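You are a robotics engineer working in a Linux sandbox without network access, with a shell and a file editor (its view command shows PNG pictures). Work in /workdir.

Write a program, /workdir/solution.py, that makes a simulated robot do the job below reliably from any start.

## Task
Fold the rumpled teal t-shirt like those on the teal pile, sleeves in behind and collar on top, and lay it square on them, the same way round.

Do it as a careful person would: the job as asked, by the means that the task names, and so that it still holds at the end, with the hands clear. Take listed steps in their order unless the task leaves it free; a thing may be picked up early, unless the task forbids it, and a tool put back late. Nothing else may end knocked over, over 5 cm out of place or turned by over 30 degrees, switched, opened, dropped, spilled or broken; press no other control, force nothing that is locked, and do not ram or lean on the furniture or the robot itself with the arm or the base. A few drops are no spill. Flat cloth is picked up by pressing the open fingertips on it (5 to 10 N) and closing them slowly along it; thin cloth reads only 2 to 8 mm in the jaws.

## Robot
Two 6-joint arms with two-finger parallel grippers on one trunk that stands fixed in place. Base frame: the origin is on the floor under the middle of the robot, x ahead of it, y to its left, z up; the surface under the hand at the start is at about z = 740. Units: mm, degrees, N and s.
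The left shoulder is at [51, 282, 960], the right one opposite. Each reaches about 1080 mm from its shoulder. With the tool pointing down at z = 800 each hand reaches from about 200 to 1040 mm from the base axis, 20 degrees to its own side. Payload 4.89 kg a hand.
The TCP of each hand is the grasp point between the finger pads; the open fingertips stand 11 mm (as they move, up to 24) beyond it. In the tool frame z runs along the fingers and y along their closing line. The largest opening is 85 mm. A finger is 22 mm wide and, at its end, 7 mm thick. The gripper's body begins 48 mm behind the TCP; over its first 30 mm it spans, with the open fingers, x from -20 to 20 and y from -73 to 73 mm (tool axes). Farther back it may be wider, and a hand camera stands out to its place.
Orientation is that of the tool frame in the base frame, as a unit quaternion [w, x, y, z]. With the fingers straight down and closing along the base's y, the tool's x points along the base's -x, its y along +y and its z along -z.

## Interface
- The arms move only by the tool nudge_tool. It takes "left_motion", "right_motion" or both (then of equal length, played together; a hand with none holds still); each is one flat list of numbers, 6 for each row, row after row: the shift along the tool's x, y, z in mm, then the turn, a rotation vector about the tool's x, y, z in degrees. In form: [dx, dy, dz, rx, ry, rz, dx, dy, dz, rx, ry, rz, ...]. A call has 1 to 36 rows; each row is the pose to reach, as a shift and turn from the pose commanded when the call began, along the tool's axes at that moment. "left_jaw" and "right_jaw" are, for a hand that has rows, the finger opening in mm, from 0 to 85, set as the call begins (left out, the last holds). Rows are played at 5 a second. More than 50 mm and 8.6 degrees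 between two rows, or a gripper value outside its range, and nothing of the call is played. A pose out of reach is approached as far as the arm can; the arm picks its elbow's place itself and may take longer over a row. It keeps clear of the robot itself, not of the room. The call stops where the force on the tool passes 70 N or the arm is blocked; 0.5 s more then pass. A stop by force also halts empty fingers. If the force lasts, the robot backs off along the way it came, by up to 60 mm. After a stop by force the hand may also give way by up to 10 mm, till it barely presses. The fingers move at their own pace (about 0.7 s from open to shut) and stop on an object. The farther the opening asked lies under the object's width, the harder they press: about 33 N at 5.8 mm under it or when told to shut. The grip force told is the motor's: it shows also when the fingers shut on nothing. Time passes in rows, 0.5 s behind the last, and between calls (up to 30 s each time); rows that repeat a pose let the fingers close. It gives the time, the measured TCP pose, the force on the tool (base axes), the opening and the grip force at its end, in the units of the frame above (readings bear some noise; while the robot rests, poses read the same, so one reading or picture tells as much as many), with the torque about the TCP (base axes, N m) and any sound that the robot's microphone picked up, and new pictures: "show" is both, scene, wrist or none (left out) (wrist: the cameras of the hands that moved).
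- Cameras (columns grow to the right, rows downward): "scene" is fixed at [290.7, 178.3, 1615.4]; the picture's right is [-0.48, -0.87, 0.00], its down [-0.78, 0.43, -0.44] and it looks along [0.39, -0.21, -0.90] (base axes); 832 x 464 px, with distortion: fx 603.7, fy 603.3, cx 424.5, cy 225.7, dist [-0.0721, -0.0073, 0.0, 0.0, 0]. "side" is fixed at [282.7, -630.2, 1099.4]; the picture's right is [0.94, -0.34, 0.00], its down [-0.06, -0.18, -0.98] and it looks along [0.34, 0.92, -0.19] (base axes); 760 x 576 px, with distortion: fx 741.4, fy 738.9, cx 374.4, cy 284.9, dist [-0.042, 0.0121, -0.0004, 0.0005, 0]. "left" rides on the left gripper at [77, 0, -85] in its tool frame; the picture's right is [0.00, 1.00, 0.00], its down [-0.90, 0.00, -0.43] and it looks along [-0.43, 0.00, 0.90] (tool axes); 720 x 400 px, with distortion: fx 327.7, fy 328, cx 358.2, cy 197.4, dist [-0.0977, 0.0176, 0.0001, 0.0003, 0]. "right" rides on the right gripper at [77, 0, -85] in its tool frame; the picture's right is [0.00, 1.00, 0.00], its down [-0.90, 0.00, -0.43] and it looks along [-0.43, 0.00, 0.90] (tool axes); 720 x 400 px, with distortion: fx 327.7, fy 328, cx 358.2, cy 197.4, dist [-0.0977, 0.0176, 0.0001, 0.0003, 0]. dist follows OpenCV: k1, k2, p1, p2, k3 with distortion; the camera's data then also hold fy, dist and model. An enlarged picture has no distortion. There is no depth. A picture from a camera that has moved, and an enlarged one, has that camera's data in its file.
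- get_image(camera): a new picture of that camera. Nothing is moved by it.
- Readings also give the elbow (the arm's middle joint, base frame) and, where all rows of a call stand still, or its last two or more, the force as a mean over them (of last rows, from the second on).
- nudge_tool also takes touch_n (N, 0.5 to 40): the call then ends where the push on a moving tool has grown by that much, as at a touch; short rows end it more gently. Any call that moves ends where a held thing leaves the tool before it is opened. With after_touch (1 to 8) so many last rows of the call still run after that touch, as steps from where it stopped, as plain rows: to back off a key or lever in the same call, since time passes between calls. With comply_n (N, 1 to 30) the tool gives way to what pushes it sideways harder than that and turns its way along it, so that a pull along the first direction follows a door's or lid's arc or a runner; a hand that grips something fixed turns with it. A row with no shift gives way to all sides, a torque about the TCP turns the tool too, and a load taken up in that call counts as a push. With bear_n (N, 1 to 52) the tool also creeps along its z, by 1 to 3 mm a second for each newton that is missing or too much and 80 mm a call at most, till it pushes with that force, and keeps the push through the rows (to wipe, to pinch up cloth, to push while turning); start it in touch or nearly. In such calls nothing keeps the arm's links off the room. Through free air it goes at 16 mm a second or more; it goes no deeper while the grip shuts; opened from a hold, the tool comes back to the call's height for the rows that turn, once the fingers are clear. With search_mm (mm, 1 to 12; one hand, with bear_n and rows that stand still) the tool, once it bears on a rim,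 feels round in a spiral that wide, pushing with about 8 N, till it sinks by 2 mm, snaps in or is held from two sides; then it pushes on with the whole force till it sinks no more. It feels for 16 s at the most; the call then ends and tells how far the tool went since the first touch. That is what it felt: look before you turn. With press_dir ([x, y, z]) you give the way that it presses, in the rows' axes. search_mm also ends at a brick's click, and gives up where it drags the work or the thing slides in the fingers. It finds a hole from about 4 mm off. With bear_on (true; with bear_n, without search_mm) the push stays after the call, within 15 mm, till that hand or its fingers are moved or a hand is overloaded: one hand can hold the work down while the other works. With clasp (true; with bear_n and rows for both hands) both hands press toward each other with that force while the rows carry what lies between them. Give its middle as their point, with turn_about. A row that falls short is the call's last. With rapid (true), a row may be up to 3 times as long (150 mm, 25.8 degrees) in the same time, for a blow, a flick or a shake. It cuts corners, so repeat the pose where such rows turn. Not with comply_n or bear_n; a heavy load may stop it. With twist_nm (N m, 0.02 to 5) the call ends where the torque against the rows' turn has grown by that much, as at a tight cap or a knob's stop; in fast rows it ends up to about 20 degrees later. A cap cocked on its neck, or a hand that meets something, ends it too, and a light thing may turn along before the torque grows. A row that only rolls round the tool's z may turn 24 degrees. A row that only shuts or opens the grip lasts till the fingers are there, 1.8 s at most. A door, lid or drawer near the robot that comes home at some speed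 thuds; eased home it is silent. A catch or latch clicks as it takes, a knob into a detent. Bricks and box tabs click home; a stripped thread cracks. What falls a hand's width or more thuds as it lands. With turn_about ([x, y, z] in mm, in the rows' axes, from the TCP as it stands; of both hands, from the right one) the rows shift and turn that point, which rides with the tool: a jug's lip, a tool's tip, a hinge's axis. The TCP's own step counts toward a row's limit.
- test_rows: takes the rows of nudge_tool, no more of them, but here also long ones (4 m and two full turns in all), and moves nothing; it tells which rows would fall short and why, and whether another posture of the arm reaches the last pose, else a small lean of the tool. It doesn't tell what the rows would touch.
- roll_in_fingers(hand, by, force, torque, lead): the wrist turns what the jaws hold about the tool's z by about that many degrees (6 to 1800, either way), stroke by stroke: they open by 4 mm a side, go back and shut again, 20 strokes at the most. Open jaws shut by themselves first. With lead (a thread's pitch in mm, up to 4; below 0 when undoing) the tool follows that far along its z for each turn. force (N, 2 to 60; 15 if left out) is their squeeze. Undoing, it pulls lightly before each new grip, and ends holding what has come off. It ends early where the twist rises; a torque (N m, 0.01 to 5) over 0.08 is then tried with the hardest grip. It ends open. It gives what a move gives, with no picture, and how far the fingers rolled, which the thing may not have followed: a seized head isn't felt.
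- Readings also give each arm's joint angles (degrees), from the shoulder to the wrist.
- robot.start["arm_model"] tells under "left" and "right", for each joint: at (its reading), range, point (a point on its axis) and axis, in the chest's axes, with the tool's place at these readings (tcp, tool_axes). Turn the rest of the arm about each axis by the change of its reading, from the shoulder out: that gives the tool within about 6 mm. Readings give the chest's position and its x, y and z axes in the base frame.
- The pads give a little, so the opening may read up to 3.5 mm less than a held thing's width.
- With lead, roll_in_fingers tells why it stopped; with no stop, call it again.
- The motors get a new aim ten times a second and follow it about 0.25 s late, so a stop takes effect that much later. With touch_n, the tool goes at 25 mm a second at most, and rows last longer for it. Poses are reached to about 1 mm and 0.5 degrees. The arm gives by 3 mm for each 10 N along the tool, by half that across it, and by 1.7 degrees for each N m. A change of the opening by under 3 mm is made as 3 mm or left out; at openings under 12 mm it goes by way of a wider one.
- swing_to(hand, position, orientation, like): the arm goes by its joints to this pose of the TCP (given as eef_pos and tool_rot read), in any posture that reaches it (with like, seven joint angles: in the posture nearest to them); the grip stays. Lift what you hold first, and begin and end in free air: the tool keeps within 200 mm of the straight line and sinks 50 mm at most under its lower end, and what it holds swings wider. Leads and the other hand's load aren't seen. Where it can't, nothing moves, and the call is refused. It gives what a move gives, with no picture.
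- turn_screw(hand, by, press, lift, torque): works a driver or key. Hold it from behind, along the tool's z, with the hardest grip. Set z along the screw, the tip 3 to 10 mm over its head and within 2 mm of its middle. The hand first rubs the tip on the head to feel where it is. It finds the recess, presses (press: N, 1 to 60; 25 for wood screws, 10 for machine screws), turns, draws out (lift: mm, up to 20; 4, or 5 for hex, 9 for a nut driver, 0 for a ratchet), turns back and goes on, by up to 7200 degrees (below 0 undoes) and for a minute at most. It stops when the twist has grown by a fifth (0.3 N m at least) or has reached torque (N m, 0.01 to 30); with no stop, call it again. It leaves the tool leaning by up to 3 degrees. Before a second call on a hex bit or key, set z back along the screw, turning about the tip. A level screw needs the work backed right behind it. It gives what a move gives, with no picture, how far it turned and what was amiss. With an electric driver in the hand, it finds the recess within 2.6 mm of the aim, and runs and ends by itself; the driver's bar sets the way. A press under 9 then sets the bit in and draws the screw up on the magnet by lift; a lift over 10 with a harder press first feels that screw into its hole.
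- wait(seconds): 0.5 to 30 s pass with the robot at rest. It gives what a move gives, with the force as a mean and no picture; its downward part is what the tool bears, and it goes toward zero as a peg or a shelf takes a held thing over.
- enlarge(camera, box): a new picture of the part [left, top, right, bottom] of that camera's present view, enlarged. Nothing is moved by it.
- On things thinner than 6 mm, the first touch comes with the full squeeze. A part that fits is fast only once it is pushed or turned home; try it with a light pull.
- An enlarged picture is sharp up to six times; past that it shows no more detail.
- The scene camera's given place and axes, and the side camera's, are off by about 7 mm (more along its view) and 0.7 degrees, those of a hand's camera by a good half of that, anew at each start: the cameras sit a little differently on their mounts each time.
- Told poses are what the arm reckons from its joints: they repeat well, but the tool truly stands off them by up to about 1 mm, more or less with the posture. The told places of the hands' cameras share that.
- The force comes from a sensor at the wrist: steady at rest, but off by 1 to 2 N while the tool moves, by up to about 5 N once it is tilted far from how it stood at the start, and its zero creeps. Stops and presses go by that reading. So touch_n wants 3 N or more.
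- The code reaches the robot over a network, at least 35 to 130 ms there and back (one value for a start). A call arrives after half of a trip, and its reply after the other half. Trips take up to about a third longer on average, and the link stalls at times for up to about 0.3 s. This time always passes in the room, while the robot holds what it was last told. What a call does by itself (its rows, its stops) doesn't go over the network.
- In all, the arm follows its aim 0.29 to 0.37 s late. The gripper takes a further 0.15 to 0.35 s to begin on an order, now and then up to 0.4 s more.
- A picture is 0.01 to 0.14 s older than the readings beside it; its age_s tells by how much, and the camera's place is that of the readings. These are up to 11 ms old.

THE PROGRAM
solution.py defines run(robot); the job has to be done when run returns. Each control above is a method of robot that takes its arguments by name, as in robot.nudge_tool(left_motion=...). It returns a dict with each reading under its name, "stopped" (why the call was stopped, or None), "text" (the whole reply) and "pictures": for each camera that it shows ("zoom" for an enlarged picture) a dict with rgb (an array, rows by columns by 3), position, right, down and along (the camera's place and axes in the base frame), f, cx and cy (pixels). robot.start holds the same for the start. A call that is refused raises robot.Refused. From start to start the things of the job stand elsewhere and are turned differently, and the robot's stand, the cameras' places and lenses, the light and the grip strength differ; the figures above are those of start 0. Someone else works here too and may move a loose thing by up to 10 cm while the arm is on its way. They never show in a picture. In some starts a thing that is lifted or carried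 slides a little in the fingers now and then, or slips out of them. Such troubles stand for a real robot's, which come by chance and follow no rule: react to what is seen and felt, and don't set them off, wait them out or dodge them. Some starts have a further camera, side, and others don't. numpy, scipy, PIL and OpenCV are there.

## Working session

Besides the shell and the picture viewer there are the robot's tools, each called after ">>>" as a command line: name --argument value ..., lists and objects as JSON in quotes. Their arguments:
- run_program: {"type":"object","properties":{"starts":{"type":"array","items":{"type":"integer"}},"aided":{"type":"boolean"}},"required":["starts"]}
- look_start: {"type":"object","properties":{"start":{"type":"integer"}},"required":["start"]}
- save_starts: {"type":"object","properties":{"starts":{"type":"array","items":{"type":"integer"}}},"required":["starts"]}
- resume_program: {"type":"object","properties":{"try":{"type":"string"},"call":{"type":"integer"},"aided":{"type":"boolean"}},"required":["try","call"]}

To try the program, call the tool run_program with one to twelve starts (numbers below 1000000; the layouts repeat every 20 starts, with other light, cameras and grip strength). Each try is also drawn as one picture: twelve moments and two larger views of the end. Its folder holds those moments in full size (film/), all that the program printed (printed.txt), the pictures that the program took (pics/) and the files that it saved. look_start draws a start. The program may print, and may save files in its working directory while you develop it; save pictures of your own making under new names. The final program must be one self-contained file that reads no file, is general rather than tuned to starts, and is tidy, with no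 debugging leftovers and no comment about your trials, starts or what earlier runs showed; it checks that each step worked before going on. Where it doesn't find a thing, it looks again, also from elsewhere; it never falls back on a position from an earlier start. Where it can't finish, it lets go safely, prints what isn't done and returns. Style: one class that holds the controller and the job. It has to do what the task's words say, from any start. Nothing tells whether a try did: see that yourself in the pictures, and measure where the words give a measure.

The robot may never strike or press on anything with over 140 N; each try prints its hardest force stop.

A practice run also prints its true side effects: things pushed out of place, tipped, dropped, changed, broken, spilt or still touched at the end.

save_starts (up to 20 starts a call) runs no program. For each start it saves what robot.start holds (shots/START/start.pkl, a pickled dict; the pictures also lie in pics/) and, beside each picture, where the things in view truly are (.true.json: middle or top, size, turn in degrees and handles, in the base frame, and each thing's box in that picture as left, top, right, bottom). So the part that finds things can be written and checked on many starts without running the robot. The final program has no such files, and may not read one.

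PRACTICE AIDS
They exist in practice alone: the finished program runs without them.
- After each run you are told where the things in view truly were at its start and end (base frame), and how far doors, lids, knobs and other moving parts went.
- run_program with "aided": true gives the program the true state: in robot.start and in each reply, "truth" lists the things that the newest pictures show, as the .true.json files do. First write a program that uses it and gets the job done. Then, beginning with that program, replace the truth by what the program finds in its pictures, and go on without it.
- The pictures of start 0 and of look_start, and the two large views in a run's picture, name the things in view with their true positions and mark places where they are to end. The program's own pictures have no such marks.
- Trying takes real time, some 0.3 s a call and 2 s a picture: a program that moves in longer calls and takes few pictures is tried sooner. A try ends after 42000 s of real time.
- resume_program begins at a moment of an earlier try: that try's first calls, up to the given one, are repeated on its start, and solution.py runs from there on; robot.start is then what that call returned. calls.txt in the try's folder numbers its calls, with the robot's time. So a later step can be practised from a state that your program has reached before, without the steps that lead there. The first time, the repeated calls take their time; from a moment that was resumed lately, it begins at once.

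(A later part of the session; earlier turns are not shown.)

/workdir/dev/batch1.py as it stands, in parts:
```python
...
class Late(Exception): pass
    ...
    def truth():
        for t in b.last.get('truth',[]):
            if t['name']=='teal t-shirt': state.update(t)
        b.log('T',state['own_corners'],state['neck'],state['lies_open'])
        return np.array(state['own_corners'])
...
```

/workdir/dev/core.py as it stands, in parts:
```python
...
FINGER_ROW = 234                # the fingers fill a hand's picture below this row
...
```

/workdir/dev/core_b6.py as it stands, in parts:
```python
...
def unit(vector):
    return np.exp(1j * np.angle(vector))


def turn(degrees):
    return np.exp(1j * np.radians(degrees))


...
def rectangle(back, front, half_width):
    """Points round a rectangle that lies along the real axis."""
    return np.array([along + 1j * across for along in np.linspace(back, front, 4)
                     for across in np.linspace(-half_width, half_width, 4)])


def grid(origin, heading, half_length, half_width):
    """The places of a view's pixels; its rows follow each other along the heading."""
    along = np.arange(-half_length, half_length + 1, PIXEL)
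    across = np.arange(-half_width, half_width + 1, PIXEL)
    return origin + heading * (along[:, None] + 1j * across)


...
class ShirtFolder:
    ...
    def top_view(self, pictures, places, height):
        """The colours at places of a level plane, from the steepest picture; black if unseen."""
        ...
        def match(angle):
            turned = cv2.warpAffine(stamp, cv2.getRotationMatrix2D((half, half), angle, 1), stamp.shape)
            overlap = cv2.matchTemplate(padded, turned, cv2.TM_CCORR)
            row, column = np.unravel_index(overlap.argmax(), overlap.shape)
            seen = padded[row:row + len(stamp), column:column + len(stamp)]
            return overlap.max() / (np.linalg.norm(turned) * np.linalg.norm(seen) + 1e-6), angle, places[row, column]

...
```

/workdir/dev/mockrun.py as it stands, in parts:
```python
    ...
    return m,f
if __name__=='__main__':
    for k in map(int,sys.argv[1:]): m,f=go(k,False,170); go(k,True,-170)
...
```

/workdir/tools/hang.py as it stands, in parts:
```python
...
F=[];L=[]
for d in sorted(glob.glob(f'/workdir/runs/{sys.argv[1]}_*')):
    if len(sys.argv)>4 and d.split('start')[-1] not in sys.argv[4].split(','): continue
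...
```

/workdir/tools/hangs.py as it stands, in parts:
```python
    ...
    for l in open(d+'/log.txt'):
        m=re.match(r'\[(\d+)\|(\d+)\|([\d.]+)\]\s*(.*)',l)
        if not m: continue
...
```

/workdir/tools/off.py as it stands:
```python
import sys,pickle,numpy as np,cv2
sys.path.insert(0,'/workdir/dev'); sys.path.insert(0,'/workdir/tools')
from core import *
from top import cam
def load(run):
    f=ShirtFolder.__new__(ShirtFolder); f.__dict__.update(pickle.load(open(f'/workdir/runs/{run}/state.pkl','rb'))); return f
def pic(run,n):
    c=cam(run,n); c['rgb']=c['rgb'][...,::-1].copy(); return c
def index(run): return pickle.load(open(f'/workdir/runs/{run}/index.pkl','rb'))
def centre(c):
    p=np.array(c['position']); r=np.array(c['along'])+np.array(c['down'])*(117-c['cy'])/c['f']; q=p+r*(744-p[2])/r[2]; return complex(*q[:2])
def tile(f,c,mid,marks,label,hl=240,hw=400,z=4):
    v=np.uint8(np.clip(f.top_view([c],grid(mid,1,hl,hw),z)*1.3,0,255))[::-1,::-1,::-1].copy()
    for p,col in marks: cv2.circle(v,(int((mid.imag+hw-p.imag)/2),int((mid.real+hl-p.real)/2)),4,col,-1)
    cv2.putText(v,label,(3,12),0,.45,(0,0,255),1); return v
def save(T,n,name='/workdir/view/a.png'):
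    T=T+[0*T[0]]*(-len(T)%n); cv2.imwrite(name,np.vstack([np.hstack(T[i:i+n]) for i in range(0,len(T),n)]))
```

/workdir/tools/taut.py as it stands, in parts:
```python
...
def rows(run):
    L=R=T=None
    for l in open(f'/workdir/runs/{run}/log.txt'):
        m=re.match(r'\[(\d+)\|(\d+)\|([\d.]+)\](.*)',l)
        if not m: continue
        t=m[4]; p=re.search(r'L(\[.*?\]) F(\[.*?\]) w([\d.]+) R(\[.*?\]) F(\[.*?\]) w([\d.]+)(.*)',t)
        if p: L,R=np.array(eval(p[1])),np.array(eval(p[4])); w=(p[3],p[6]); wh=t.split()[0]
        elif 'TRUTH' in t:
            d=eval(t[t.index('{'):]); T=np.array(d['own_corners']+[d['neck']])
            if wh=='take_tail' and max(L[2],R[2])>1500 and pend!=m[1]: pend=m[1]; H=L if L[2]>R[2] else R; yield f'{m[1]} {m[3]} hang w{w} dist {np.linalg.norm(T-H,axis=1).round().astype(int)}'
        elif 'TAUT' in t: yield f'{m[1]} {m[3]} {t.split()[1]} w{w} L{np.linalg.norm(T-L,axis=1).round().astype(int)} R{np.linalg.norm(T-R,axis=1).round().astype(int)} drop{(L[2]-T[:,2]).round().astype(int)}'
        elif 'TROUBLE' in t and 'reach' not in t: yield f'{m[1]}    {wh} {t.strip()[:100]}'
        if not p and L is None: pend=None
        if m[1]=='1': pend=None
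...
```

```bash
cd /workdir; for r in 121 123 126; do echo == $r; grep -n -E 'STORY w' runs/012_start$r/log.txt | head -1 | cut -d: -f1 | (read n; sed -n "$((n-1)),$((n+16))p" runs/012_start$r/log.txt | grep -v TRUTH | cut -c1-330); done;  for r in 127 128; do echo == $r; grep -B4 -A2 -E 'blocked' runs/012_start$r/log.txt | grep -v TRUTH | cut -c1-330 | head -8; done
```

```text
== 121
[116|7035|185.1]    STORY w6.1/8.0
[117|7531|189.7] attempt L[714, 376, 1280] F[0, 1, 0] w4.9 R[462, 320, 1278] F[-1, -2, -1] w6.8  | right hand out of reach, approached as far as the arm can: row 14 (row 14: the arm would meet the other arm; short by 17.0 mm and 4.0 degrees)
[120|7643|190.9] attempt L[714, 389, 1272] F[0, 0, 0] w4.9 R[462, 322, 1277] F[0, -1, -1] w6.8  | right hand out of reach, approached as far as the arm can: row 1 (row 1: the arm would meet the other arm; short by 15.0 mm and 1.0 degrees)
[120|7643|190.9]    LET GO
[121|8046|194.7] try_to/let_go L[578, 257, 870] F[0, -1, 1] w4.9 R[575, 36, 870] F[0, 2, 0] w7.2 
[124|8267|196.8] try_to/let_go/release L[578, 258, 940] F[0, 1, 0] w44.8 R[575, 36, 939] F[0, 0, -1] w45.2 
[124|8267|196.8]    STORY slide228
[125|8355|199.0] try_to/put_pile_back/slide_pile L[585, 398, 849] F[0, 1, 0] w84.7 R[390, -359, 1161] F[0, 0, 0] w45.2 
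== 123
[118|6965|183.2]    STORY w12.0/7.9
[119|7473|187.2] attempt L[859, 302, 1278] F[0, -2, 0] w10.0 R[610, 265, 1277] F[-1, 0, 0] w6.0 
[122|8053|191.6] attempt L[850, 308, 820] F[0, 1, 0] w8.8 R[597, 314, 821] F[-1, 1, 0] w6.0 
[124|8079|191.6]    LAY d
[125|8589|196.2] attempt L[849, 304, 1293] F[0, -1, 0] w7.6 R[598, 293, 1292] F[-1, 1, -1] w6.0 
[128|8881|198.8] attempt L[855, 538, 1080] F[0, 0, -1] w6.8 R[603, 514, 1090] F[-2, 1, -1] w6.0  | right hand out of reach, approached as far as the arm can: row 8 (row 8: joint 3 at its end (1 is at the shoulder); short by 12.0 mm and 1.0 degrees)
[128|8881|198.8]    LET GO
[129|9336|203.4] try_to/let_go L[730, 144, 866] F[2, -5, 0] w7.6 R[729, -76, 870] F[-1, 6, 1] w6.5 
== 126
[115|7123|186.3]    STORY w7.6/14.4
[116|7676|191.3] attempt L[832, 338, 1278] F[1, 0, 1] w4.8 R[581, 282, 1284] F[0, -1, 1] w7.6 
[119|8168|195.6] attempt L[831, 348, 820] F[-2, 0, -1] w4.8 R[565, 342, 820] F[0, 0, 2] w7.2 
[121|8189|195.6]    LAY d
[122|8588|199.3] attempt L[828, 341, 1293] F[0, 0, 0] w4.8 R[567, 316, 1293] F[0, -1, 0] w7.2 
[125|8873|201.7] attempt L[823, 574, 1082] F[-2, -1, -1] w4.8 R[560, 536, 1101] F[0, -2, 1] w7.2  | right hand out of reach, approached as far as the arm can: row 8 (row 8: joint 3 at its end (1 is at the shoulder); short by 20.0 mm and 1.0 degrees)
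[125|8873|201.7]    LET GO
[126|9311|206.4] try_to/let_go L[694, 131, 869] F[0, -2, 0] w4.8 R[696, -88, 870] F[0, 1, 0] w6.8 
== 127
[128|9956|201.4]    LAY d
[129|10086|203.5] attempt/release L[769, 223, 877] F[-1, 2, -1] w35.3 R[495, 221, 874] F[0, 0, 0] w34.6 
[132|10115|206.4] attempt/inspect/look L[646, 446, 1269] F[-1, 1, 0] w35.3 R[390, -472, 1158] F[0, 0, 0] w34.6 stopped in row 9 (left hand): the arm was blocked; the commanded pose is now the measured one | stopped in row 9 (left hand): the arm was blocked; the commanded pose is now the measured one
[132|10115|206.4]    LET GO
[133|10120|208.2] try_to/let_go/release L[644, 446, 1339] F[0, 0, -1] w45.1 R[390, -472, 1158] F[0, 0, 0] w34.6 
[134|10125|210.0] try_to/let_go L[390, 361, 1160] F[0, 0, 0] w45.1 R[390, -472, 1158] F[0, 1, 0] w34.6 
[135|10130|211.8] try_to/let_go/release L[390, 361, 1160] F[0, 0, 0] w45.1 R[388, -474, 1227] F[0, 1, 0] w44.8 
[136|10133|212.9] try_to/let_go L[390, 361, 1160] F[0, 0, 0] w45.1 R[390, -484, 1161] F[0, 0, 0] w44.8 
== 128
[126|9734|187.8]    LAY d
[127|9877|190.6] attempt/release L[724, 225, 878] F[0, -1, 0] w35.7 R[480, 220, 875] F[0, 1, 1] w35.1 
[130|9886|193.1] attempt/inspect/look L[645, 446, 1275] F[0, 0, 0] w35.7 R[393, -481, 1159] F[-1, 0, 0] w35.1 stopped in row 9 (left hand): the arm was blocked; the commanded pose is now the measured one | stopped in row 9 (left hand): the arm was blocked; the commanded pose is now the measured one
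[130|9886|193.1]    LET GO
[131|9891|194.9] try_to/let_go/release L[644, 446, 1344] F[0, -1, 0] w45.5 R[392, -482, 1159] F[0, 0, 0] w35.1 
[132|9896|196.7] try_to/let_go L[390, 358, 1161] F[0, -1, 0] w45.5 R[392, -481, 1159] F[0, 0, 0] w35.1 
[133|9903|199.1] try_to/let_go/release L[390, 358, 1161] F[0, 0, 0] w45.5 R[391, -484, 1230] F[0, 0, 0] w45.2 
[134|9906|199.9] try_to/let_go L[390, 358, 1161] F[0, 0, 0] w45.5 R[391, -488, 1161] F[0, 0, 0] w45.2 
```

```bash
cd /workdir; python3 - <<'E'
import pickle,numpy as np
s,calls=pickle.load(open('runs/012_start122/calls.pkl','rb'))
for n,k,o in calls:
    if 'passed its limit' in str(o.get('stopped')): print({a:(b if 'motion' not in a else (b[:6],b[-6:])) for a,b in k.items()}); print(o['text'])
E
grep feel_height runs/012_start12[04]/log.txt | cut -c1-200; grep -h 'survey ' runs/012_*/log.txt | grep -v attempt
```

```text
{'touch_n': 4, 'left_motion': ([0.01, 0.03, 4.0, 0.0, 0.0, 0.0], [0.19, 0.6, 76.0, 0.0, 0.0, 0.0])}
t: 20.9
left_eef_pos: [339.3, 380.2, 801.0]
left_tool_rot: [-0.001, 0.071, 0.998, -0.002]
left_contact_force: [-0.1, -0.1, 0.5]
left_torque: [0.02, 0.0, 0.0]
left_grip_width: 0.0
left_grip_force: 33.7
left_joint angles: [-20.4, -6.5, 0.0, 156.3, 149.6, 89.9, -28.5]
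left_elbow: [17.0, 397.1, 1382.0]
right_eef_pos: [390.1, -495.4, 1159.5]
right_tool_rot: [-0.001, 0.0, 1.0, -0.001]
right_contact_force: [-0.1, 0.6, -0.7]
right_torque: [-0.11, -0.03, 0.0]
right_grip_width: 85.0
right_grip_force: 0.1
right_joint angles: [-36.1, -24.6, 0.0, 106.5, 81.9, 90.1, -36.0]
right_elbow: [-78.9, -310.0, 1346.8]
left joints allow a turn about the tool's z of: [140.0, -200.0]
chest position: [-0.0, -0.0, 960.0]
chest axes: [[1.0, 0.0, 0.0], [0.0, 1.0, 0.0001], [0.0, -0.0001, 1.0]]
stops so far: 1, the hardest at 70 N
stopped in row 19 (left hand): the force on the tool passed its limit at 70 N (the readings are from after the stop); the commanded pose is now the measured one
runs/012_start120/log.txt:[6|32|10.8] attempt/survey/feel_height L[850, 68, 805] F[1, -1, 0] w0.0 R[390, -491, 1159] F[0, 1, 0] w85.3 
runs/012_start120/log.txt:[7|41|13.9] attempt/survey/feel_height L[850, 68, 764] F[0, -1, 0] w0.0 R[390, -491, 1159] F[0, 0, 0] w85.3 stopped in row 12 (left hand): the force on the tool changed by as
runs/012_start120/log.txt:[8|43|15.0] attempt/survey/feel_height L[852, 68, 940] F[1, -1, 0] w0.0 R[390, -491, 1159] F[0, 0, 0] w85.3 
runs/012_start120/log.txt:[9|48|16.9] attempt/survey/feel_height L[539, 378, 866] F[0, 0, 0] w0.0 R[390, -490, 1161] F[0, 0, 0] w85.3 
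runs/012_start120/log.txt:[10|63|21.4] attempt/survey/feel_height L[539, 377, 801] F[0, -1, 2] w0.0 R[390, -491, 1161] F[0, 0, 0] w85.3 stopped in row 19 (left hand): the force on the tool changed by 
runs/012_start120/log.txt:[11|67|22.5] attempt/survey/feel_height L[541, 378, 939] F[-1, -1, -1] w0.0 R[390, -491, 1161] F[0, 1, 0] w85.3 
runs/012_start124/log.txt:[6|38|11.2] attempt/survey/feel_height L[709, 71, 803] F[0, 0, -1] w0.0 R[390, -490, 1160] F[0, 0, 0] w85.3 
runs/012_start124/log.txt:[7|46|14.3] attempt/survey/feel_height L[709, 71, 764] F[0, 0, 0] w0.0 R[389, -490, 1160] F[0, 0, 0] w85.3 stopped in row 12 (left hand): the force on the tool changed by as 
runs/012_start124/log.txt:[8|50|15.4] attempt/survey/feel_height L[710, 70, 938] F[0, -1, -2] w0.0 R[389, -490, 1160] F[0, 0, 0] w85.3 
runs/012_start124/log.txt:[9|55|17.2] attempt/survey/feel_height L[443, 379, 866] F[0, 0, 0] w0.0 R[390, -490, 1160] F[0, -1, 0] w85.3 
runs/012_start124/log.txt:[10|69|21.6] attempt/survey/feel_height L[444, 379, 801] F[-1, 0, 1] w0.0 R[390, -491, 1160] F[0, 0, 0] w85.3 stopped in row 19 (left hand): the force on the tool changed by 
runs/012_start124/log.txt:[11|75|22.9] attempt/survey/feel_height L[443, 379, 939] F[0, 0, -1] w0.0 R[390, -491, 1160] F[0, 0, 0] w85.3 
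[15|84|26.7]    survey 740.2 36.7 (645+385j) 0.2 362 288 (-86+0j) (-4-6j)
[15|86|26.6]    survey 739.8 38.6 (594+734j) 0.7 350 278 (-83+0j) (-9+1j)
[15|89|28.0]    survey 739.6 37.4 (446+385j) 1.5 354 282 (-85+1j) (-5-3j)
[15|90|27.6]    survey 739.8 38.7 (746+583j) 0.2 358 282 (-86+0j) (-4+2j)
[15|89|27.4]    survey 739.5 37.7 (548+384j) 1.5 366 290 (-87+0j) (-1+1j)
[15|85|26.2]    survey 740.4 38.5 (648+388j) 1.5 362 288 (-87-1j) (-5+3j)
[15|84|26.6]    survey 739.7 38.3 (697+536j) 1.5 354 282 (-85+0j) (-1-1j)
[15|83|27.5]    survey 739.5 38.4 (646+385j) 1.0 358 284 (-85+1j) (-5+3j)
[15|85|26.9]    survey 740.0 38.7 (646+386j) 1.5 360 284 (-88-1j) (-9+9j)
[15|86|26.6]    survey 739.7 38.2 (794+382j) 1.6 358 284 (-85+4j) (1-1j)
[15|87|26.7]    survey 739.4 37.9 (746+483j) 1.5 358 284 (-87+1j) (-2+2j)
[15|80|26.1]    survey 740.0 38.3 (748+433j) 1.0 356 284 (-86+1j) (1+3j)
```

```bash
cd /workdir; cat tools/top.py | head -20; cat > tools/lays.py <<'E'
"""lays.py batch : scene views of the pile after each lay, hands still holding"""
import sys,glob,re
sys.path.insert(0,'/workdir/tools')
from off import *
T=[]
for d in sorted(glob.glob(f'/workdir/runs/{sys.argv[1]}_*')):
    run=d.split('/')[-1]; f=load(run); truth=None
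    if len(sys.argv)>2 and run[9:] not in sys.argv[2:]: continue
    for l in open(d+'/log.txt'):
        m=re.match(r'\[(\d+)\|(\d+)\|([\d.]+)\]\s*(.*)',l)
        if not m: continue
        t=m[4]; w=t.split()
        if w[0]=='TRUTH': truth=eval(t[t.index('{'):])
        if w[:2]==['pile','seen']: P,E=(complex(w[2].strip('()')),turn(float(w[3])))
        if w[0]=='LAY':
            c=pic(run,int(m[1])); c['position']=np.array(c['position'])
            v=f.top_view([c],grid(P,E,260,220),f.pile_top+15)
            v=np.uint8(np.clip(v*1.4,0,255))[::-1,::-1,::-1].copy(); k=.75; v=cv2.resize(v,None,fx=2*k,fy=2*k,interpolation=cv2.INTER_CUBIC)
            cv2.rectangle(v,(int((220-141)*k),int((260-178)*k)),(int((220+141)*k),int((260+178)*k)),(0,0,255),1)
            loc=lambda q:np.round((complex(*q[:2])-P)/E)
            for q in truth['corners']: z=loc(q); cv2.circle(v,(int((220-z.imag)*k),int((260-z.real)*k)),3,(0,255,255),-1)
            print(run[9:],w[1],*['%d,%d'%(loc(q).real,loc(q).imag) for q in truth['corners']],'neck',loc(truth['neck']),'top',truth.get('top_z'))
            cv2.putText(v,run[9:]+' '+w[1],(3,14),0,.5,(0,0,255),1); T.append(v)
save(T,6)
E
python3 tools/lays.py 012
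```

```text
import sys,pickle,numpy as np,cv2
sys.path.insert(0,'/workdir/tools')
from geo import ortho
def cam(run,n):
    idx=pickle.load(open(f'/workdir/runs/{run}/index.pkl','rb'))
    name,w,t,c=[i for i in idx if (i[0][1:-4]==n if isinstance(n,str) else int(i[0][1:4])==n)][0]
    return dict(c,rgb=cv2.imread(f'/workdir/runs/{run}/{name}'))
def top(run,n,mid,z=745,h=250,res=1,gain=1.6):
    im=ortho(cam(run,n),mid.real-h,mid.real+h,mid.imag-h,mid.imag+h,z,res); return cv2.convertScaleAbs(im,alpha=gain)
def px(p,mid,h=250,res=1): return (int((mid.imag+h-p.imag)/res),int((mid.real+h-p.real)/res))
120 d 156,-132 155,123 -154,117 -166,-123 neck (159+12j) top 838.0
120 l4 155,-133 147,131 -153,125 -164,-120 neck (159+11j) top 848.0
120 d 153,-135 156,123 -152,113 -164,-123 neck (162+11j) top 840.0
122 d 148,-142 157,133 -166,95 -176,-124 neck (165+3j) top 845.0
122 drop 146,-142 143,126 -152,86 -175,-124 neck (161+5j) top 836.0
122 d 145,-141 166,122 -157,98 -175,-123 neck (169+4j) top 839.0
123 d 156,-124 138,127 -163,119 -157,-122 neck (154-4j) top 845.0
124 d 152,-150 154,122 -177,99 -165,-128 neck (165+6j) top 836.0
124 l15 151,-149 161,116 -148,97 -164,-126 neck (165+6j) top 842.0
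124 d 148,-145 160,119 -159,102 -163,-127 neck (163+7j) top 844.0
126 d 153,-125 138,123 -150,123 -157,-116 neck (154-5j) top 840.0
127 d 145,-131 157,115 -149,117 -168,-118 neck (155+5j) top 836.0
127 l15 143,-130 140,137 -162,97 -165,-116 neck (152+6j) top 834.0
127 d 144,-130 149,127 -166,106 -165,-116 neck (154+5j) top 831.0
128 d 159,-116 163,123 -165,108 -178,-121 neck (168+5j) top 844.0
128 drop 163,-105 156,135 -158,105 -176,-122 neck (165+6j) top 831.0
128 d 153,-120 172,113 -176,111 -175,-120 neck (170+5j) top 841.0
133 d 160,-111 159,132 -155,106 -159,-124 neck (170+15j) top 846.0
133 l15 160,-113 169,112 -167,95 -158,-121 neck (171+13j) top 835.0
133 d 160,-110 165,114 -169,106 -158,-121 neck (170+16j) top 846.0
137 d 156,-126 115,138 -167,102 -161,-119 neck (147+9j) top 863.0
137 drop 155,-128 152,117 -170,98 -161,-121 neck (160+3j) top 858.0
137 d 155,-125 126,125 -174,109 -159,-120 neck (151+9j) top 861.0
```

View /workdir/view/a.png

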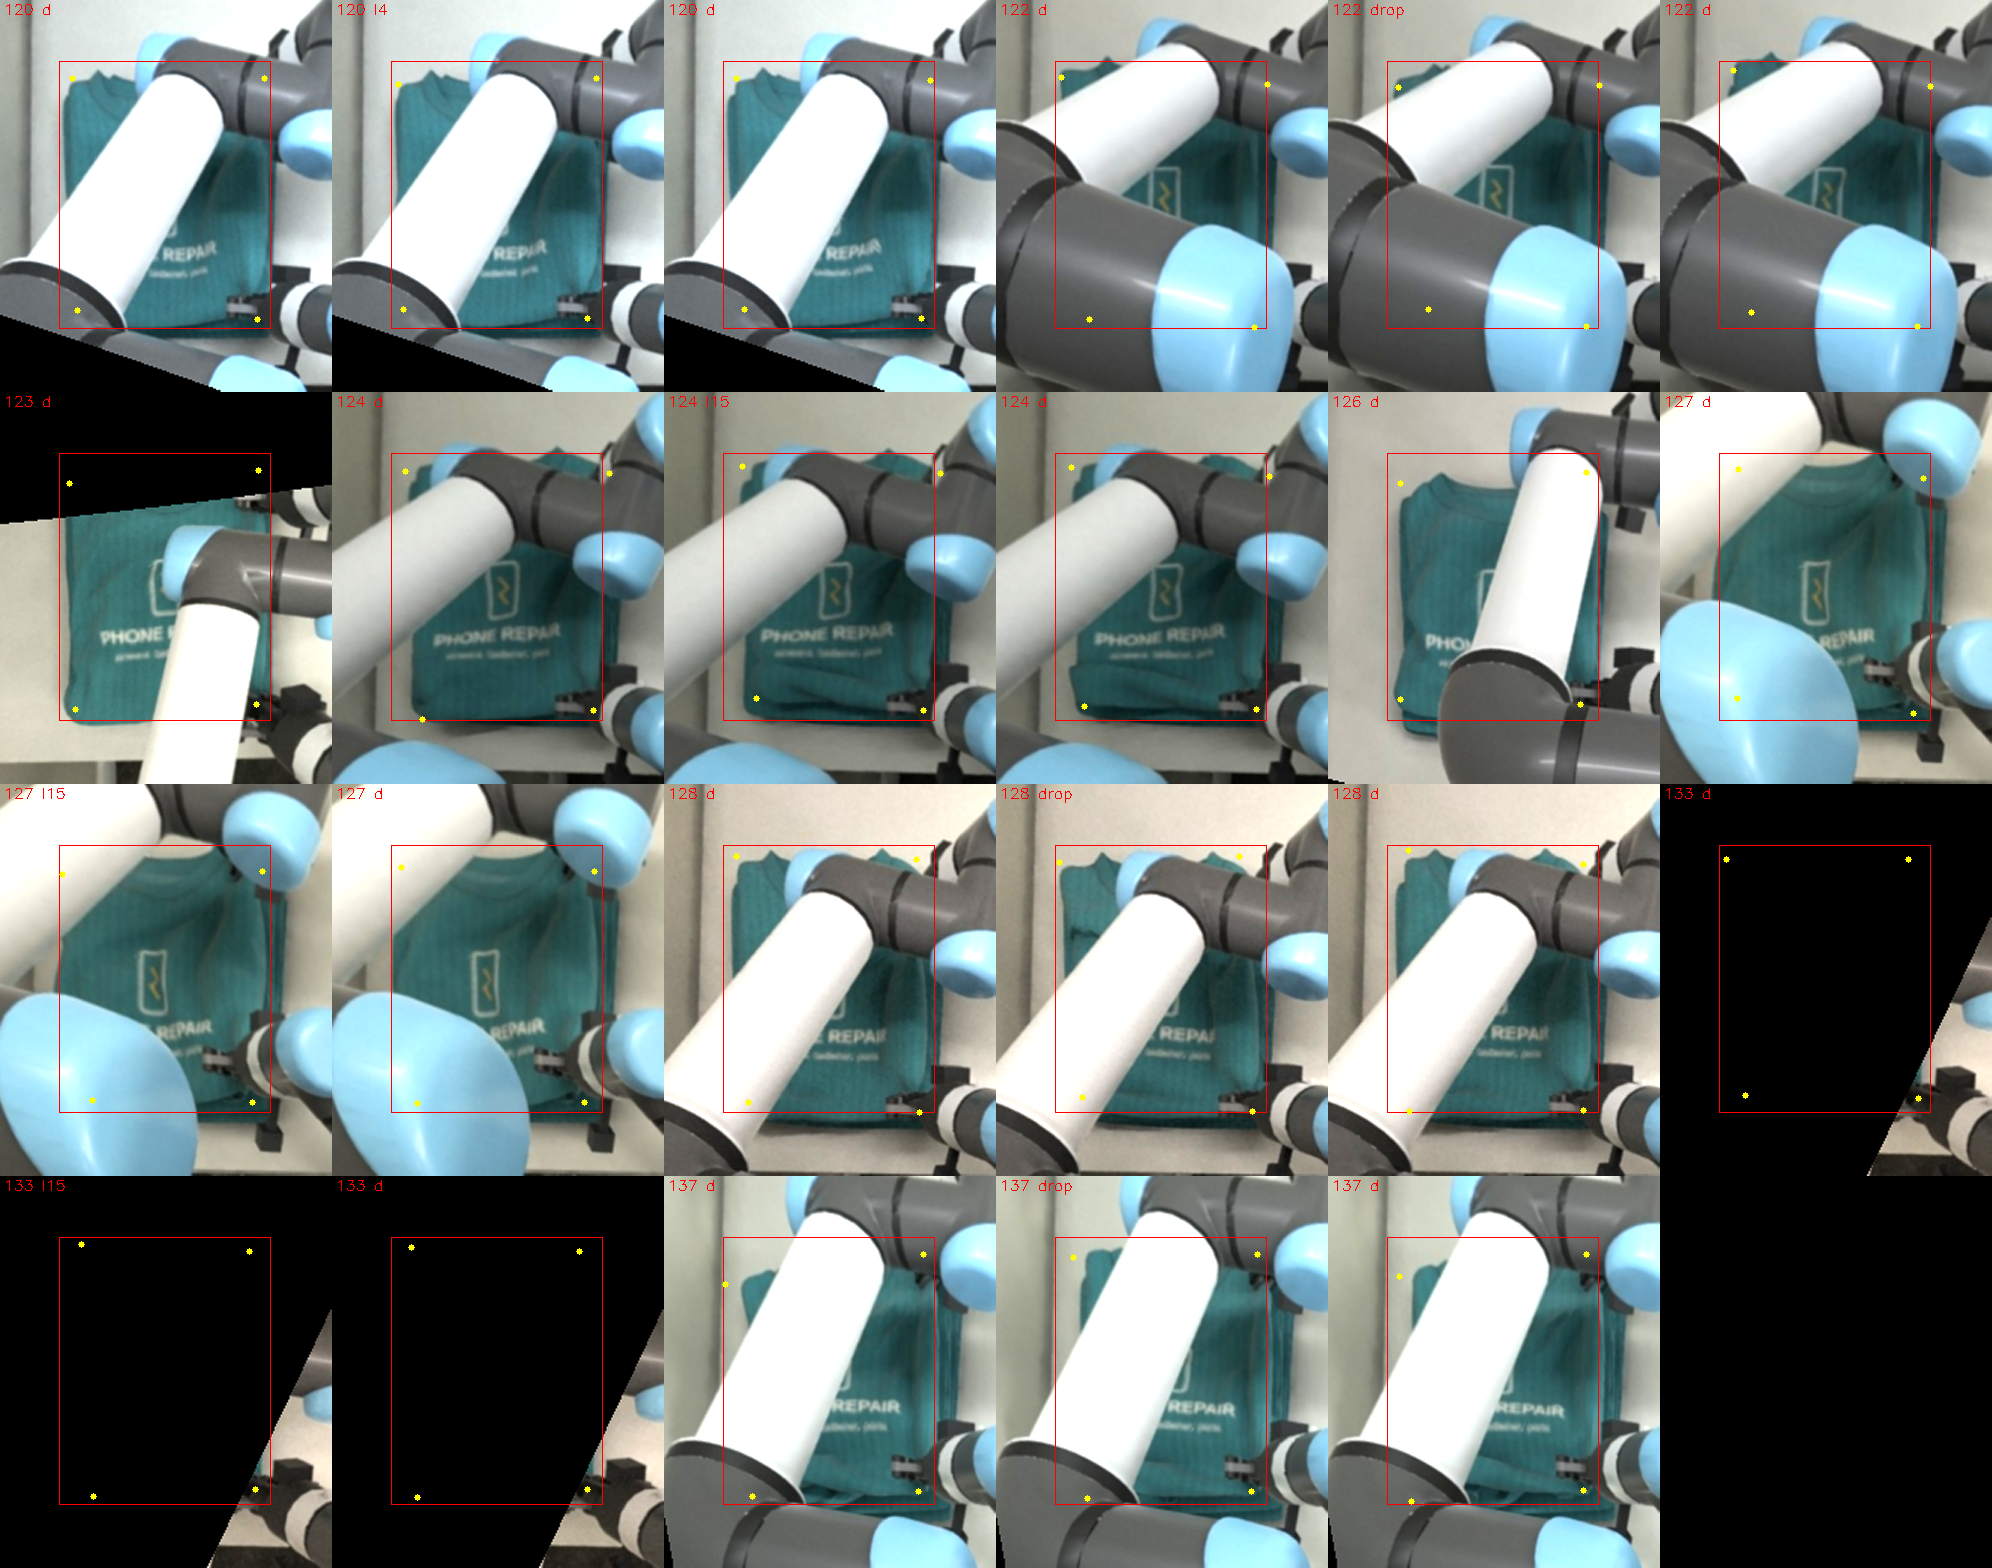

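```bash
cd /workdir; cat > tools/ends.py <<'E'
"""ends.py batch [ids] : top views of the pile at each inspection"""
import sys,glob,re
sys.path.insert(0,'/workdir/tools')
from off import *
def inspections(run):
    pile=None; out=[]; truth=None
    for l in open(f'/workdir/runs/{run}/log.txt'):
        m=re.match(r'\[(\d+)\|(\d+)\|([\d.]+)\]\s*(.*)',l)
        if not m: continue
        w=m[4].split()
        if w[0]=='TRUTH': truth=eval(m[4][m[4].index('{'):])
        if w[:2]==['pile','seen']: pile=(complex(w[2].strip('()')),turn(float(w[3])))
        if w[0]=='OFFSET': out.append((int(m[1]),pile,m[4],truth))
    return out
def view(f,run,n):
    c=pic(run,n); c['rgb']=c['rgb'][:FINGER_ROW]; r=np.array(c['right']); e=f.eye_error*unit(1j*complex(*r[:2])); c['position']=np.array(c['position'])-[e.real,e.imag,0]; return c
if __name__=='__main__':
  T=[]
  for d in sorted(glob.glob(f'/workdir/runs/{sys.argv[1]}_*')):
    run=d.split('/')[-1]; f=load(run)
    if len(sys.argv)>2 and run[9:] not in sys.argv[2:]: continue
    for n,(P,E),t,truth in inspections(run):
        v=f.top_view([view(f,run,n)],grid(P,E,250,210),f.pile_top+18)
        v=np.uint8(np.clip(v*1.5,0,255))[::-1,::-1,::-1].copy(); k=1.1; v=cv2.resize(v,None,fx=2*k,fy=2*k,interpolation=cv2.INTER_CUBIC)
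        cv2.rectangle(v,(int((210-141)*k),int((250-178)*k)),(int((210+141)*k),int((250+178)*k)),(0,0,255),1)
        if truth:
            for q in truth['corners']: z=(complex(*q[:2])-P)/E; cv2.circle(v,(int((210-z.imag)*k),int((250-z.real)*k)),3,(0,255,255),-1)
        cv2.putText(v,run[9:]+' '+t[7:60],(3,14),0,.5,(0,0,255),1); T.append(v)
  save(T,4)
E
python3 tools/ends.py 012; cp view/a.png view/b.png; ls runs/012_start122/film runs/012_start120/film; python3 - <<'E'
import cv2,numpy as np
for r in (120,127,128):
    print(cv2.imread(f'/workdir/runs/012_start{r}/film.png').shape)
E
```

```text
runs/012_start120/film:
00_0s.png
01_23s.png
02_42s.png
03_66s.png
04_88s.png
05_109s.png
06_128s.png
07_143s.png
08_159s.png
09_182s.png
10_194s.png
11_200s.png

runs/012_start122/film:
00_0s.png
01_23s.png
02_44s.png
03_64s.png
04_88s.png
05_107s.png
06_116s.png
07_137s.png
08_154s.png
09_171s.png
10_186s.png
11_204s.png
(1000, 1280, 3)
(1000, 1280, 3)
(1000, 1280, 3)
```

View /workdir/view/b.png

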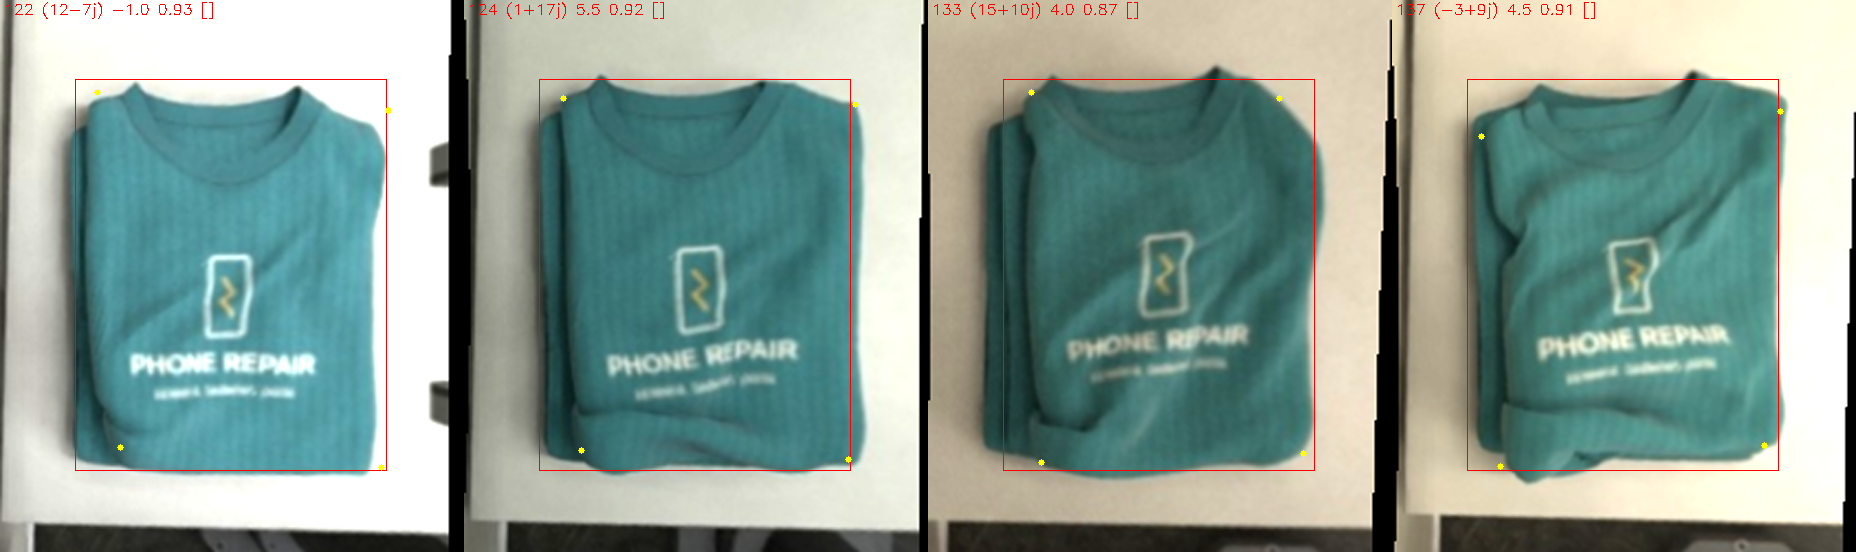

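View /workdir/runs/012_start127/film.png

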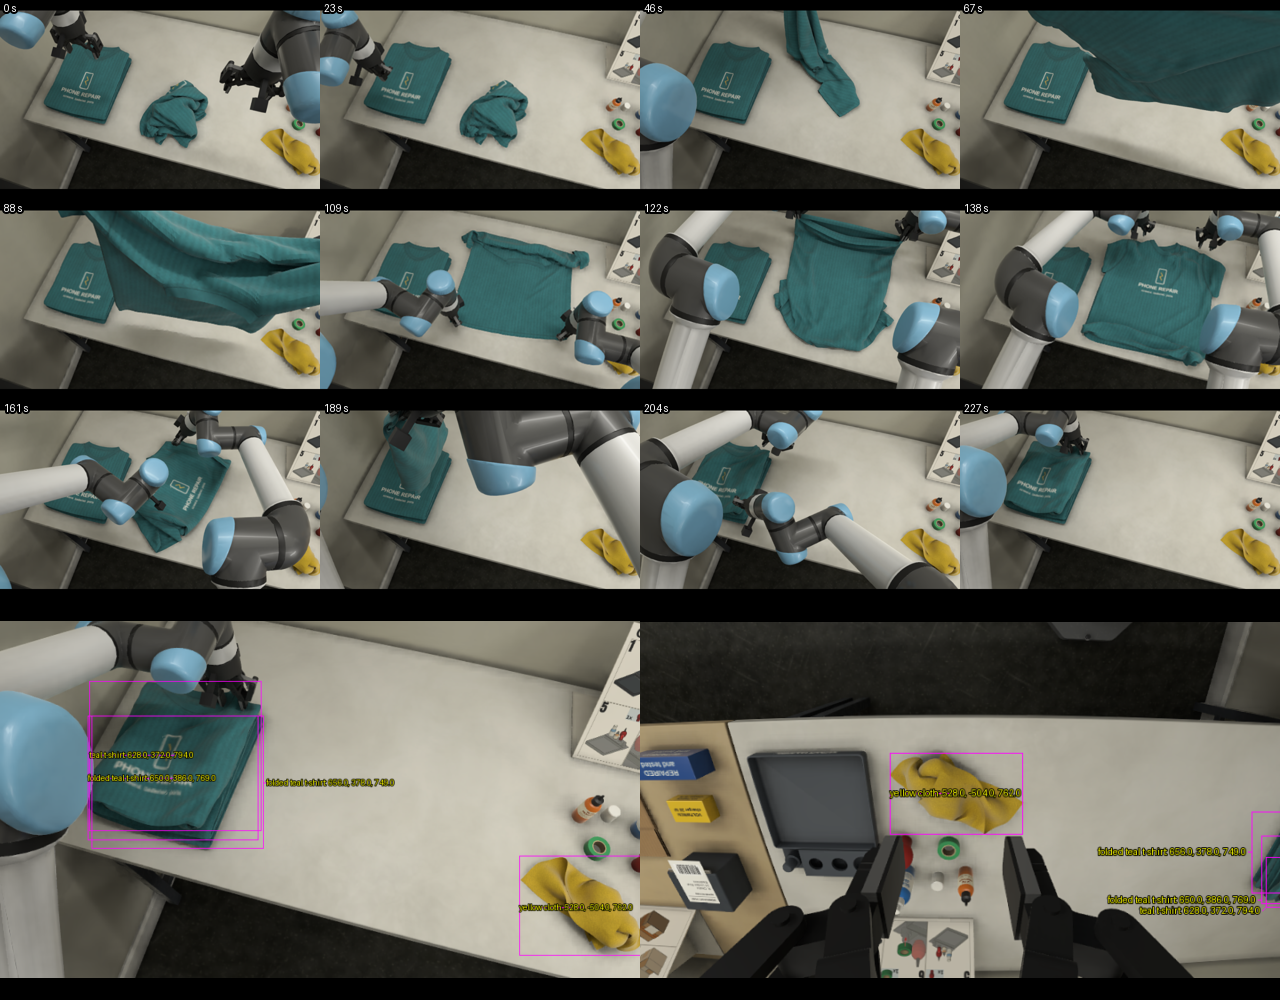

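```bash
cd /workdir; cat > tools/finals.py <<'E'
import sys,re,glob,numpy as np
def C(s): return complex(s.strip('()'))
for d in sorted(sum((glob.glob('/workdir/runs/'+a) for a in sys.argv[1:]),[])):
    T=None; on=False; H=None
    for l in open(d+'/log.txt'):
        m=re.match(r'\[(\d+)\|(\d+)\|([\d.]+)\]\s*(.*)',l)
        if not m: continue
        t=m[4]; w=t.split()
        loc=lambda q,z=0:'%d,%d'%(lambda v:(round(v.real),round(v.imag)))((complex(*q[:2])-P)/E)+(',%d'%(q[2]-778) if z else '')
        if w[0]=='TRUTH':
            T=eval(t[t.index('{'):])
            if on and H and H[0][2]>1200 and T['centre'][2]>900:
                print(d[23:],'  hang L',loc(H[0],1),'R',loc(H[1],1),'hem',*[loc(q,1) for q in T['own_corners'][:2]],'sl',*[loc(q,1) for q in T['own_corners'][2:]],'neck',loc(T['neck'],1),'mid',loc(T['centre'],1),'cor',*[loc(q,1) for q in T['corners']]); on=False
        elif w[:2]==['pile','seen']: P,E=(C(w[2]),np.exp(1j*np.radians(float(w[3]))))
        elif t.startswith('STORY w'): on=True
        elif t.startswith('half fold'): hf=w[5:]
        elif ' L[' in t: H=[eval(x) for x in re.findall(r'[LR](\[[^]]*\])',t)]
        elif w[0] in('OFFSET','LAY'): print(d[23:],w[0][0],w[1] if w[0]=='LAY' else '',' '.join(loc(q) for q in T['corners']),'neck',loc(T['neck']),'hem',*[loc(q) for q in T['own_corners'][:2]],'sl',*[loc(q) for q in T['own_corners'][2:]],'top',T.get('top_z'),*hf[:2])
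E
python3 tools/finals.py '011_*' '012_*'
```

```text
100   hang L 71,-129,499 R -139,-127,504 hem 85,-195,181 101,-163,406 sl 63,-199,331 -36,-111,38 neck 128,-167,364 mid -19,-128,344 cor 170,-134,484 -126,-35,200 -163,-116,492 155,-184,435
100 O  159,-114 127,133 -147,171 -175,-120 neck 136,4 hem 97,67 100,-32 sl 61,41 -54,-16 top 828.0 length 352
101   hang L 53,-154,501 R -144,-148,502 hem 52,-204,126 86,-173,442 sl 29,-206,328 -15,-157,29 neck 131,-149,362 mid -24,-150,334 cor 146,-128,287 -162,-76,198 -160,-142,492 158,-176,432
101 O  145,-122 126,121 -185,135 -165,-125 neck 123,1 hem 40,6 86,-74 sl 26,42 -40,-67 top 832.0 length 364
102   hang L 81,-131,502 R -144,-128,505 hem 56,-177,119 101,-149,447 sl 38,-160,337 22,-122,29 neck 145,-161,374 mid -20,-127,337 cor 179,-155,445 -160,-43,173 -162,-129,498 148,-192,300
102 O  149,-132 154,118 -181,124 -164,-137 neck 148,0 hem 51,-7 98,-71 sl 30,29 5,-59 top 835.0 length 358
103   hang L 64,-149,501 R -146,-147,499 hem 87,-225,156 56,-168,423 sl 44,-180,331 28,-143,20 neck 155,-164,361 mid -20,-148,332 cor 181,-134,432 -148,-65,143 -180,-134,481 176,-180,287
103 O  145,-124 139,124 -191,138 -181,-115 neck 143,16 hem 68,3 50,-55 sl 16,16 -18,-79 top 829.0 length 354
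107   hang L 75,-132,505 R -139,-130,506 hem 40,-191,98 100,-151,480 sl -2,-146,445 24,-150,21 neck 170,-118,347 mid -8,-133,336 cor 205,-128,408 -165,-57,181 -152,-133,506 165,-166,486
107 O  187,107 -152,139 -157,-134 156,-121 neck 164,10 hem 35,-25 93,-107 sl -6,-59 8,-81 top 840.0 length 352
108   hang L 45,-131,499 R -154,-129,500 hem 37,-176,112 82,-170,436 sl 33,-189,334 22,-105,29 neck 114,-186,355 mid -25,-128,333 cor 154,-114,421 -170,-67,219 -175,-123,489 114,-202,278
108 O  129,-93 97,149 -178,130 -173,-133 neck 119,12 hem 27,-13 83,-64 sl 24,25 25,-56 top 837.0 length 370
110   hang L 41,-148,501 R -157,-143,502 hem 83,-213,195 -41,-147,415 sl 15,-171,453 11,-135,16 neck 116,-143,326 mid -31,-143,342 cor 136,-97,405 -126,-57,176 -187,-164,446 139,-180,260
110 O  119,105 -162,124 -200,-143 118,-114 neck 117,40 hem 60,37 -54,-34 sl 2,-76 -36,-71 top 852.0 length 374
113   hang L 101,-146,499 R -138,-146,503 hem 99,-213,174 49,-170,457 sl -23,-148,416 7,-131,37 neck 151,-160,379 mid -19,-141,348 cor 181,-139,453 -144,-66,194 -174,-134,473 161,-184,302
113 O  156,-130 136,130 -167,151 -168,-136 neck 141,1 hem 91,45 49,-85 sl -32,-50 -26,-37 top 833.0 length 342
114   hang L 78,-151,497 R -141,-150,502 hem 91,-223,125 101,-181,415 sl 48,-196,325 40,-155,24 neck 164,-176,373 mid -6,-148,330 cor 187,-142,436 -157,-82,209 -170,-144,498 180,-193,295
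114 O  148,123 -149,142 -170,-130 158,-121 neck 141,-3 hem 64,6 92,-45 sl 35,43 -1,-61 top 839.0 length 350
117   hang L 64,-149,500 R -152,-145,499 hem 46,-197,107 64,-163,481 sl 59,-187,324 18,-155,24 neck 160,-152,357 mid -16,-146,329 cor 181,-102,417 -167,-61,149 -156,-162,453 176,-182,286
117 O  174,-77 137,127 -151,140 -162,-134 neck 145,14 hem 26,-17 53,-110 sl 56,45 -7,-80 top 856.0 length 369
120   hang L 103,-120,500 R -138,-170,502 hem 102,-170,107 83,-135,479 sl 5,-163,462 20,-132,19 neck 162,-135,355 mid -11,-140,337 cor 191,-135,427 -160,-80,153 -156,-168,495 191,-135,427
120 L d 156,-132 155,123 -154,117 -166,-123 neck 159,12 hem 96,-19 77,-109 sl -4,-93 24,-93 top 838.0 length 358
120 L l4 155,-133 147,131 -153,125 -164,-120 neck 159,11 hem 87,-11 77,-109 sl -3,-89 5,-84 top 848.0 length 358
120 L d 153,-135 156,123 -152,113 -164,-123 neck 162,11 hem 95,-24 79,-108 sl -3,-88 17,-105 top 840.0 length 358
121   hang L 123,-125,502 R -127,-189,500 hem -8,-145,95 -77,-208,285 sl 92,-188,315 31,-113,28 neck 177,-142,365 mid -27,-155,323 cor 193,-154,290 179,-98,442 -164,-105,171 -139,-218,414
122   hang L 98,-120,502 R -142,-169,500 hem 99,-151,123 111,-147,429 sl 73,-178,327 28,-107,28 neck 169,-128,369 mid -9,-138,332 cor 196,-122,444 -153,-92,187 -168,-172,494 181,-140,294
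122 L d 148,-142 157,133 -166,95 -176,-124 neck 165,3 hem 101,9 106,-56 sl 54,50 27,-71 top 845.0 length 362
122 L drop 146,-142 143,126 -152,86 -175,-124 neck 161,5 hem 124,-7 114,-55 sl 62,51 63,-77 top 836.0 length 362
122 L d 145,-141 166,122 -157,98 -175,-123 neck 169,4 hem 104,-19 115,-50 sl 55,53 31,-88 top 839.0 length 362
122 O  149,-143 166,122 -156,100 -175,-136 neck 169,4 hem 104,-19 115,-49 sl 55,53 31,-88 top 838.0 length 362
123   hang L 117,-127,500 R -131,-170,499 hem 99,-165,120 155,-146,462 sl 33,-160,439 25,-161,45 neck 172,-135,382 mid 3,-150,342 cor 199,-117,453 -151,-93,174 -126,-190,439 186,-160,306
123 L d 156,-124 138,127 -163,119 -157,-122 neck 154,-4 hem 75,-3 135,-85 sl 18,-74 10,-74 top 845.0 length 351
124   hang L 73,-126,505 R -147,-166,499 hem 82,-184,98 97,-143,482 sl 4,-144,457 28,-132,21 neck 164,-139,361 mid -14,-142,330 cor 178,-154,287 184,-99,425 -145,-74,150 -145,-182,437
124 L d 152,-150 154,122 -177,99 -165,-128 neck 165,6 hem 81,-43 95,-113 sl 54,40 28,-106 top 836.0 length 377
124 L l15 151,-149 161,116 -148,97 -164,-126 neck 165,6 hem 87,-54 93,-112 sl 53,44 34,-125 top 842.0 length 377
124 L d 148,-145 160,119 -159,102 -163,-127 neck 163,7 hem 67,-45 91,-110 sl 54,46 20,-113 top 844.0 length 377
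124 O  155,-146 160,120 -159,103 -168,-140 neck 163,8 hem 67,-45 90,-114 sl 54,47 20,-113 top 844.0 length 377
126   hang L 130,-133,500 R -123,-183,506 hem 110,-189,129 85,-169,456 sl 39,-196,330 16,-144,29 neck 160,-153,374 mid -5,-155,337 cor 175,-131,449 -141,-83,164 -144,-175,499 174,-172,298
126 L d 153,-125 138,123 -150,123 -157,-116 neck 154,-5 hem 105,-1 78,-91 sl 30,40 9,-84 top 840.0 length 337
127   hang L 127,-124,502 R -125,-170,506 hem 124,-168,168 117,-160,386 sl -6,-152,460 -10,-132,33 neck 155,-139,363 mid -13,-143,347 cor 177,-123,439 -146,-95,215 -145,-183,450 118,-189,168
127 L d 145,-131 157,115 -149,117 -168,-118 neck 155,5 hem 122,60 109,-15 sl -17,-96 -21,-62 top 836.0 length 343
127 L l15 143,-130 140,137 -162,97 -165,-116 neck 152,6 hem 130,73 108,-13 sl -15,-93 18,-76 top 834.0 length 343
127 L d 144,-130 149,127 -166,106 -165,-116 neck 154,5 hem 135,54 108,-12 sl -14,-92 10,-80 top 831.0 length 343
128   hang L 80,-120,502 R -145,-172,503 hem 76,-164,97 51,-146,465 sl 41,-155,328 34,-110,21 neck 171,-126,361 mid -17,-137,329 cor 193,-100,433 -159,-58,166 -167,-172,498 189,-143,288
128 L d 159,-116 163,123 -165,108 -178,-121 neck 168,5 hem 66,-40 46,-94 sl 32,41 32,-99 top 844.0 length 374
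128 L drop 163,-105 156,135 -158,105 -176,-122 neck 165,6 hem 85,-44 48,-92 sl 37,49 68,-87 top 831.0 length 374
128 L d 153,-120 172,113 -176,111 -175,-120 neck 170,5 hem 56,-44 50,-89 sl 35,47 33,-94 top 841.0 length 374
133   hang L 77,-121,501 R -142,-168,502 hem 87,-174,98 108,-143,454 sl 57,-157,381 61,-139,24 neck 175,-113,359 mid 1,-140,331 cor 196,-140,302 185,-75,427 -144,-75,138 -142,-177,443
133 L d 160,-111 159,132 -155,106 -159,-124 neck 170,15 hem 69,-36 93,-76 sl 76,37 57,-87 top 846.0 length 375
133 L l15 160,-113 169,112 -167,95 -158,-121 neck 171,13 hem 72,-54 95,-78 sl 79,40 55,-116 top 835.0 length 375
133 L d 160,-110 165,114 -169,106 -158,-121 neck 170,16 hem 55,-43 96,-75 sl 76,40 42,-108 top 846.0 length 375
133 O  160,-110 166,116 -170,107 -162,-131 neck 171,17 hem 55,-43 95,-74 sl 76,41 42,-108 top 845.0 length 375
137   hang L 117,-126,501 R -131,-172,500 hem -57,-205,51 -25,-167,267 sl 86,-163,322 23,-147,27 neck 167,-150,368 mid -33,-147,313 cor 187,-123,441 -165,-83,191 -185,-173,159 179,-171,292
137 L d 156,-126 115,138 -167,102 -161,-119 neck 147,9 hem -62,-130 -32,83 sl 70,53 29,-78 top 863.0 length 345
137 L drop 155,-128 152,117 -170,98 -161,-121 neck 160,3 hem -59,-135 -40,85 sl 74,54 54,-97 top 858.0 length 345
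137 L d 155,-125 126,125 -174,109 -159,-120 neck 151,9 hem -64,-102 -41,72 sl 72,54 15,-90 top 861.0 length 345
137 O  149,-144 126,129 -174,111 -155,-128 neck 152,11 hem -64,-101 -41,73 sl 72,54 14,-89 top 862.0 length 345
```

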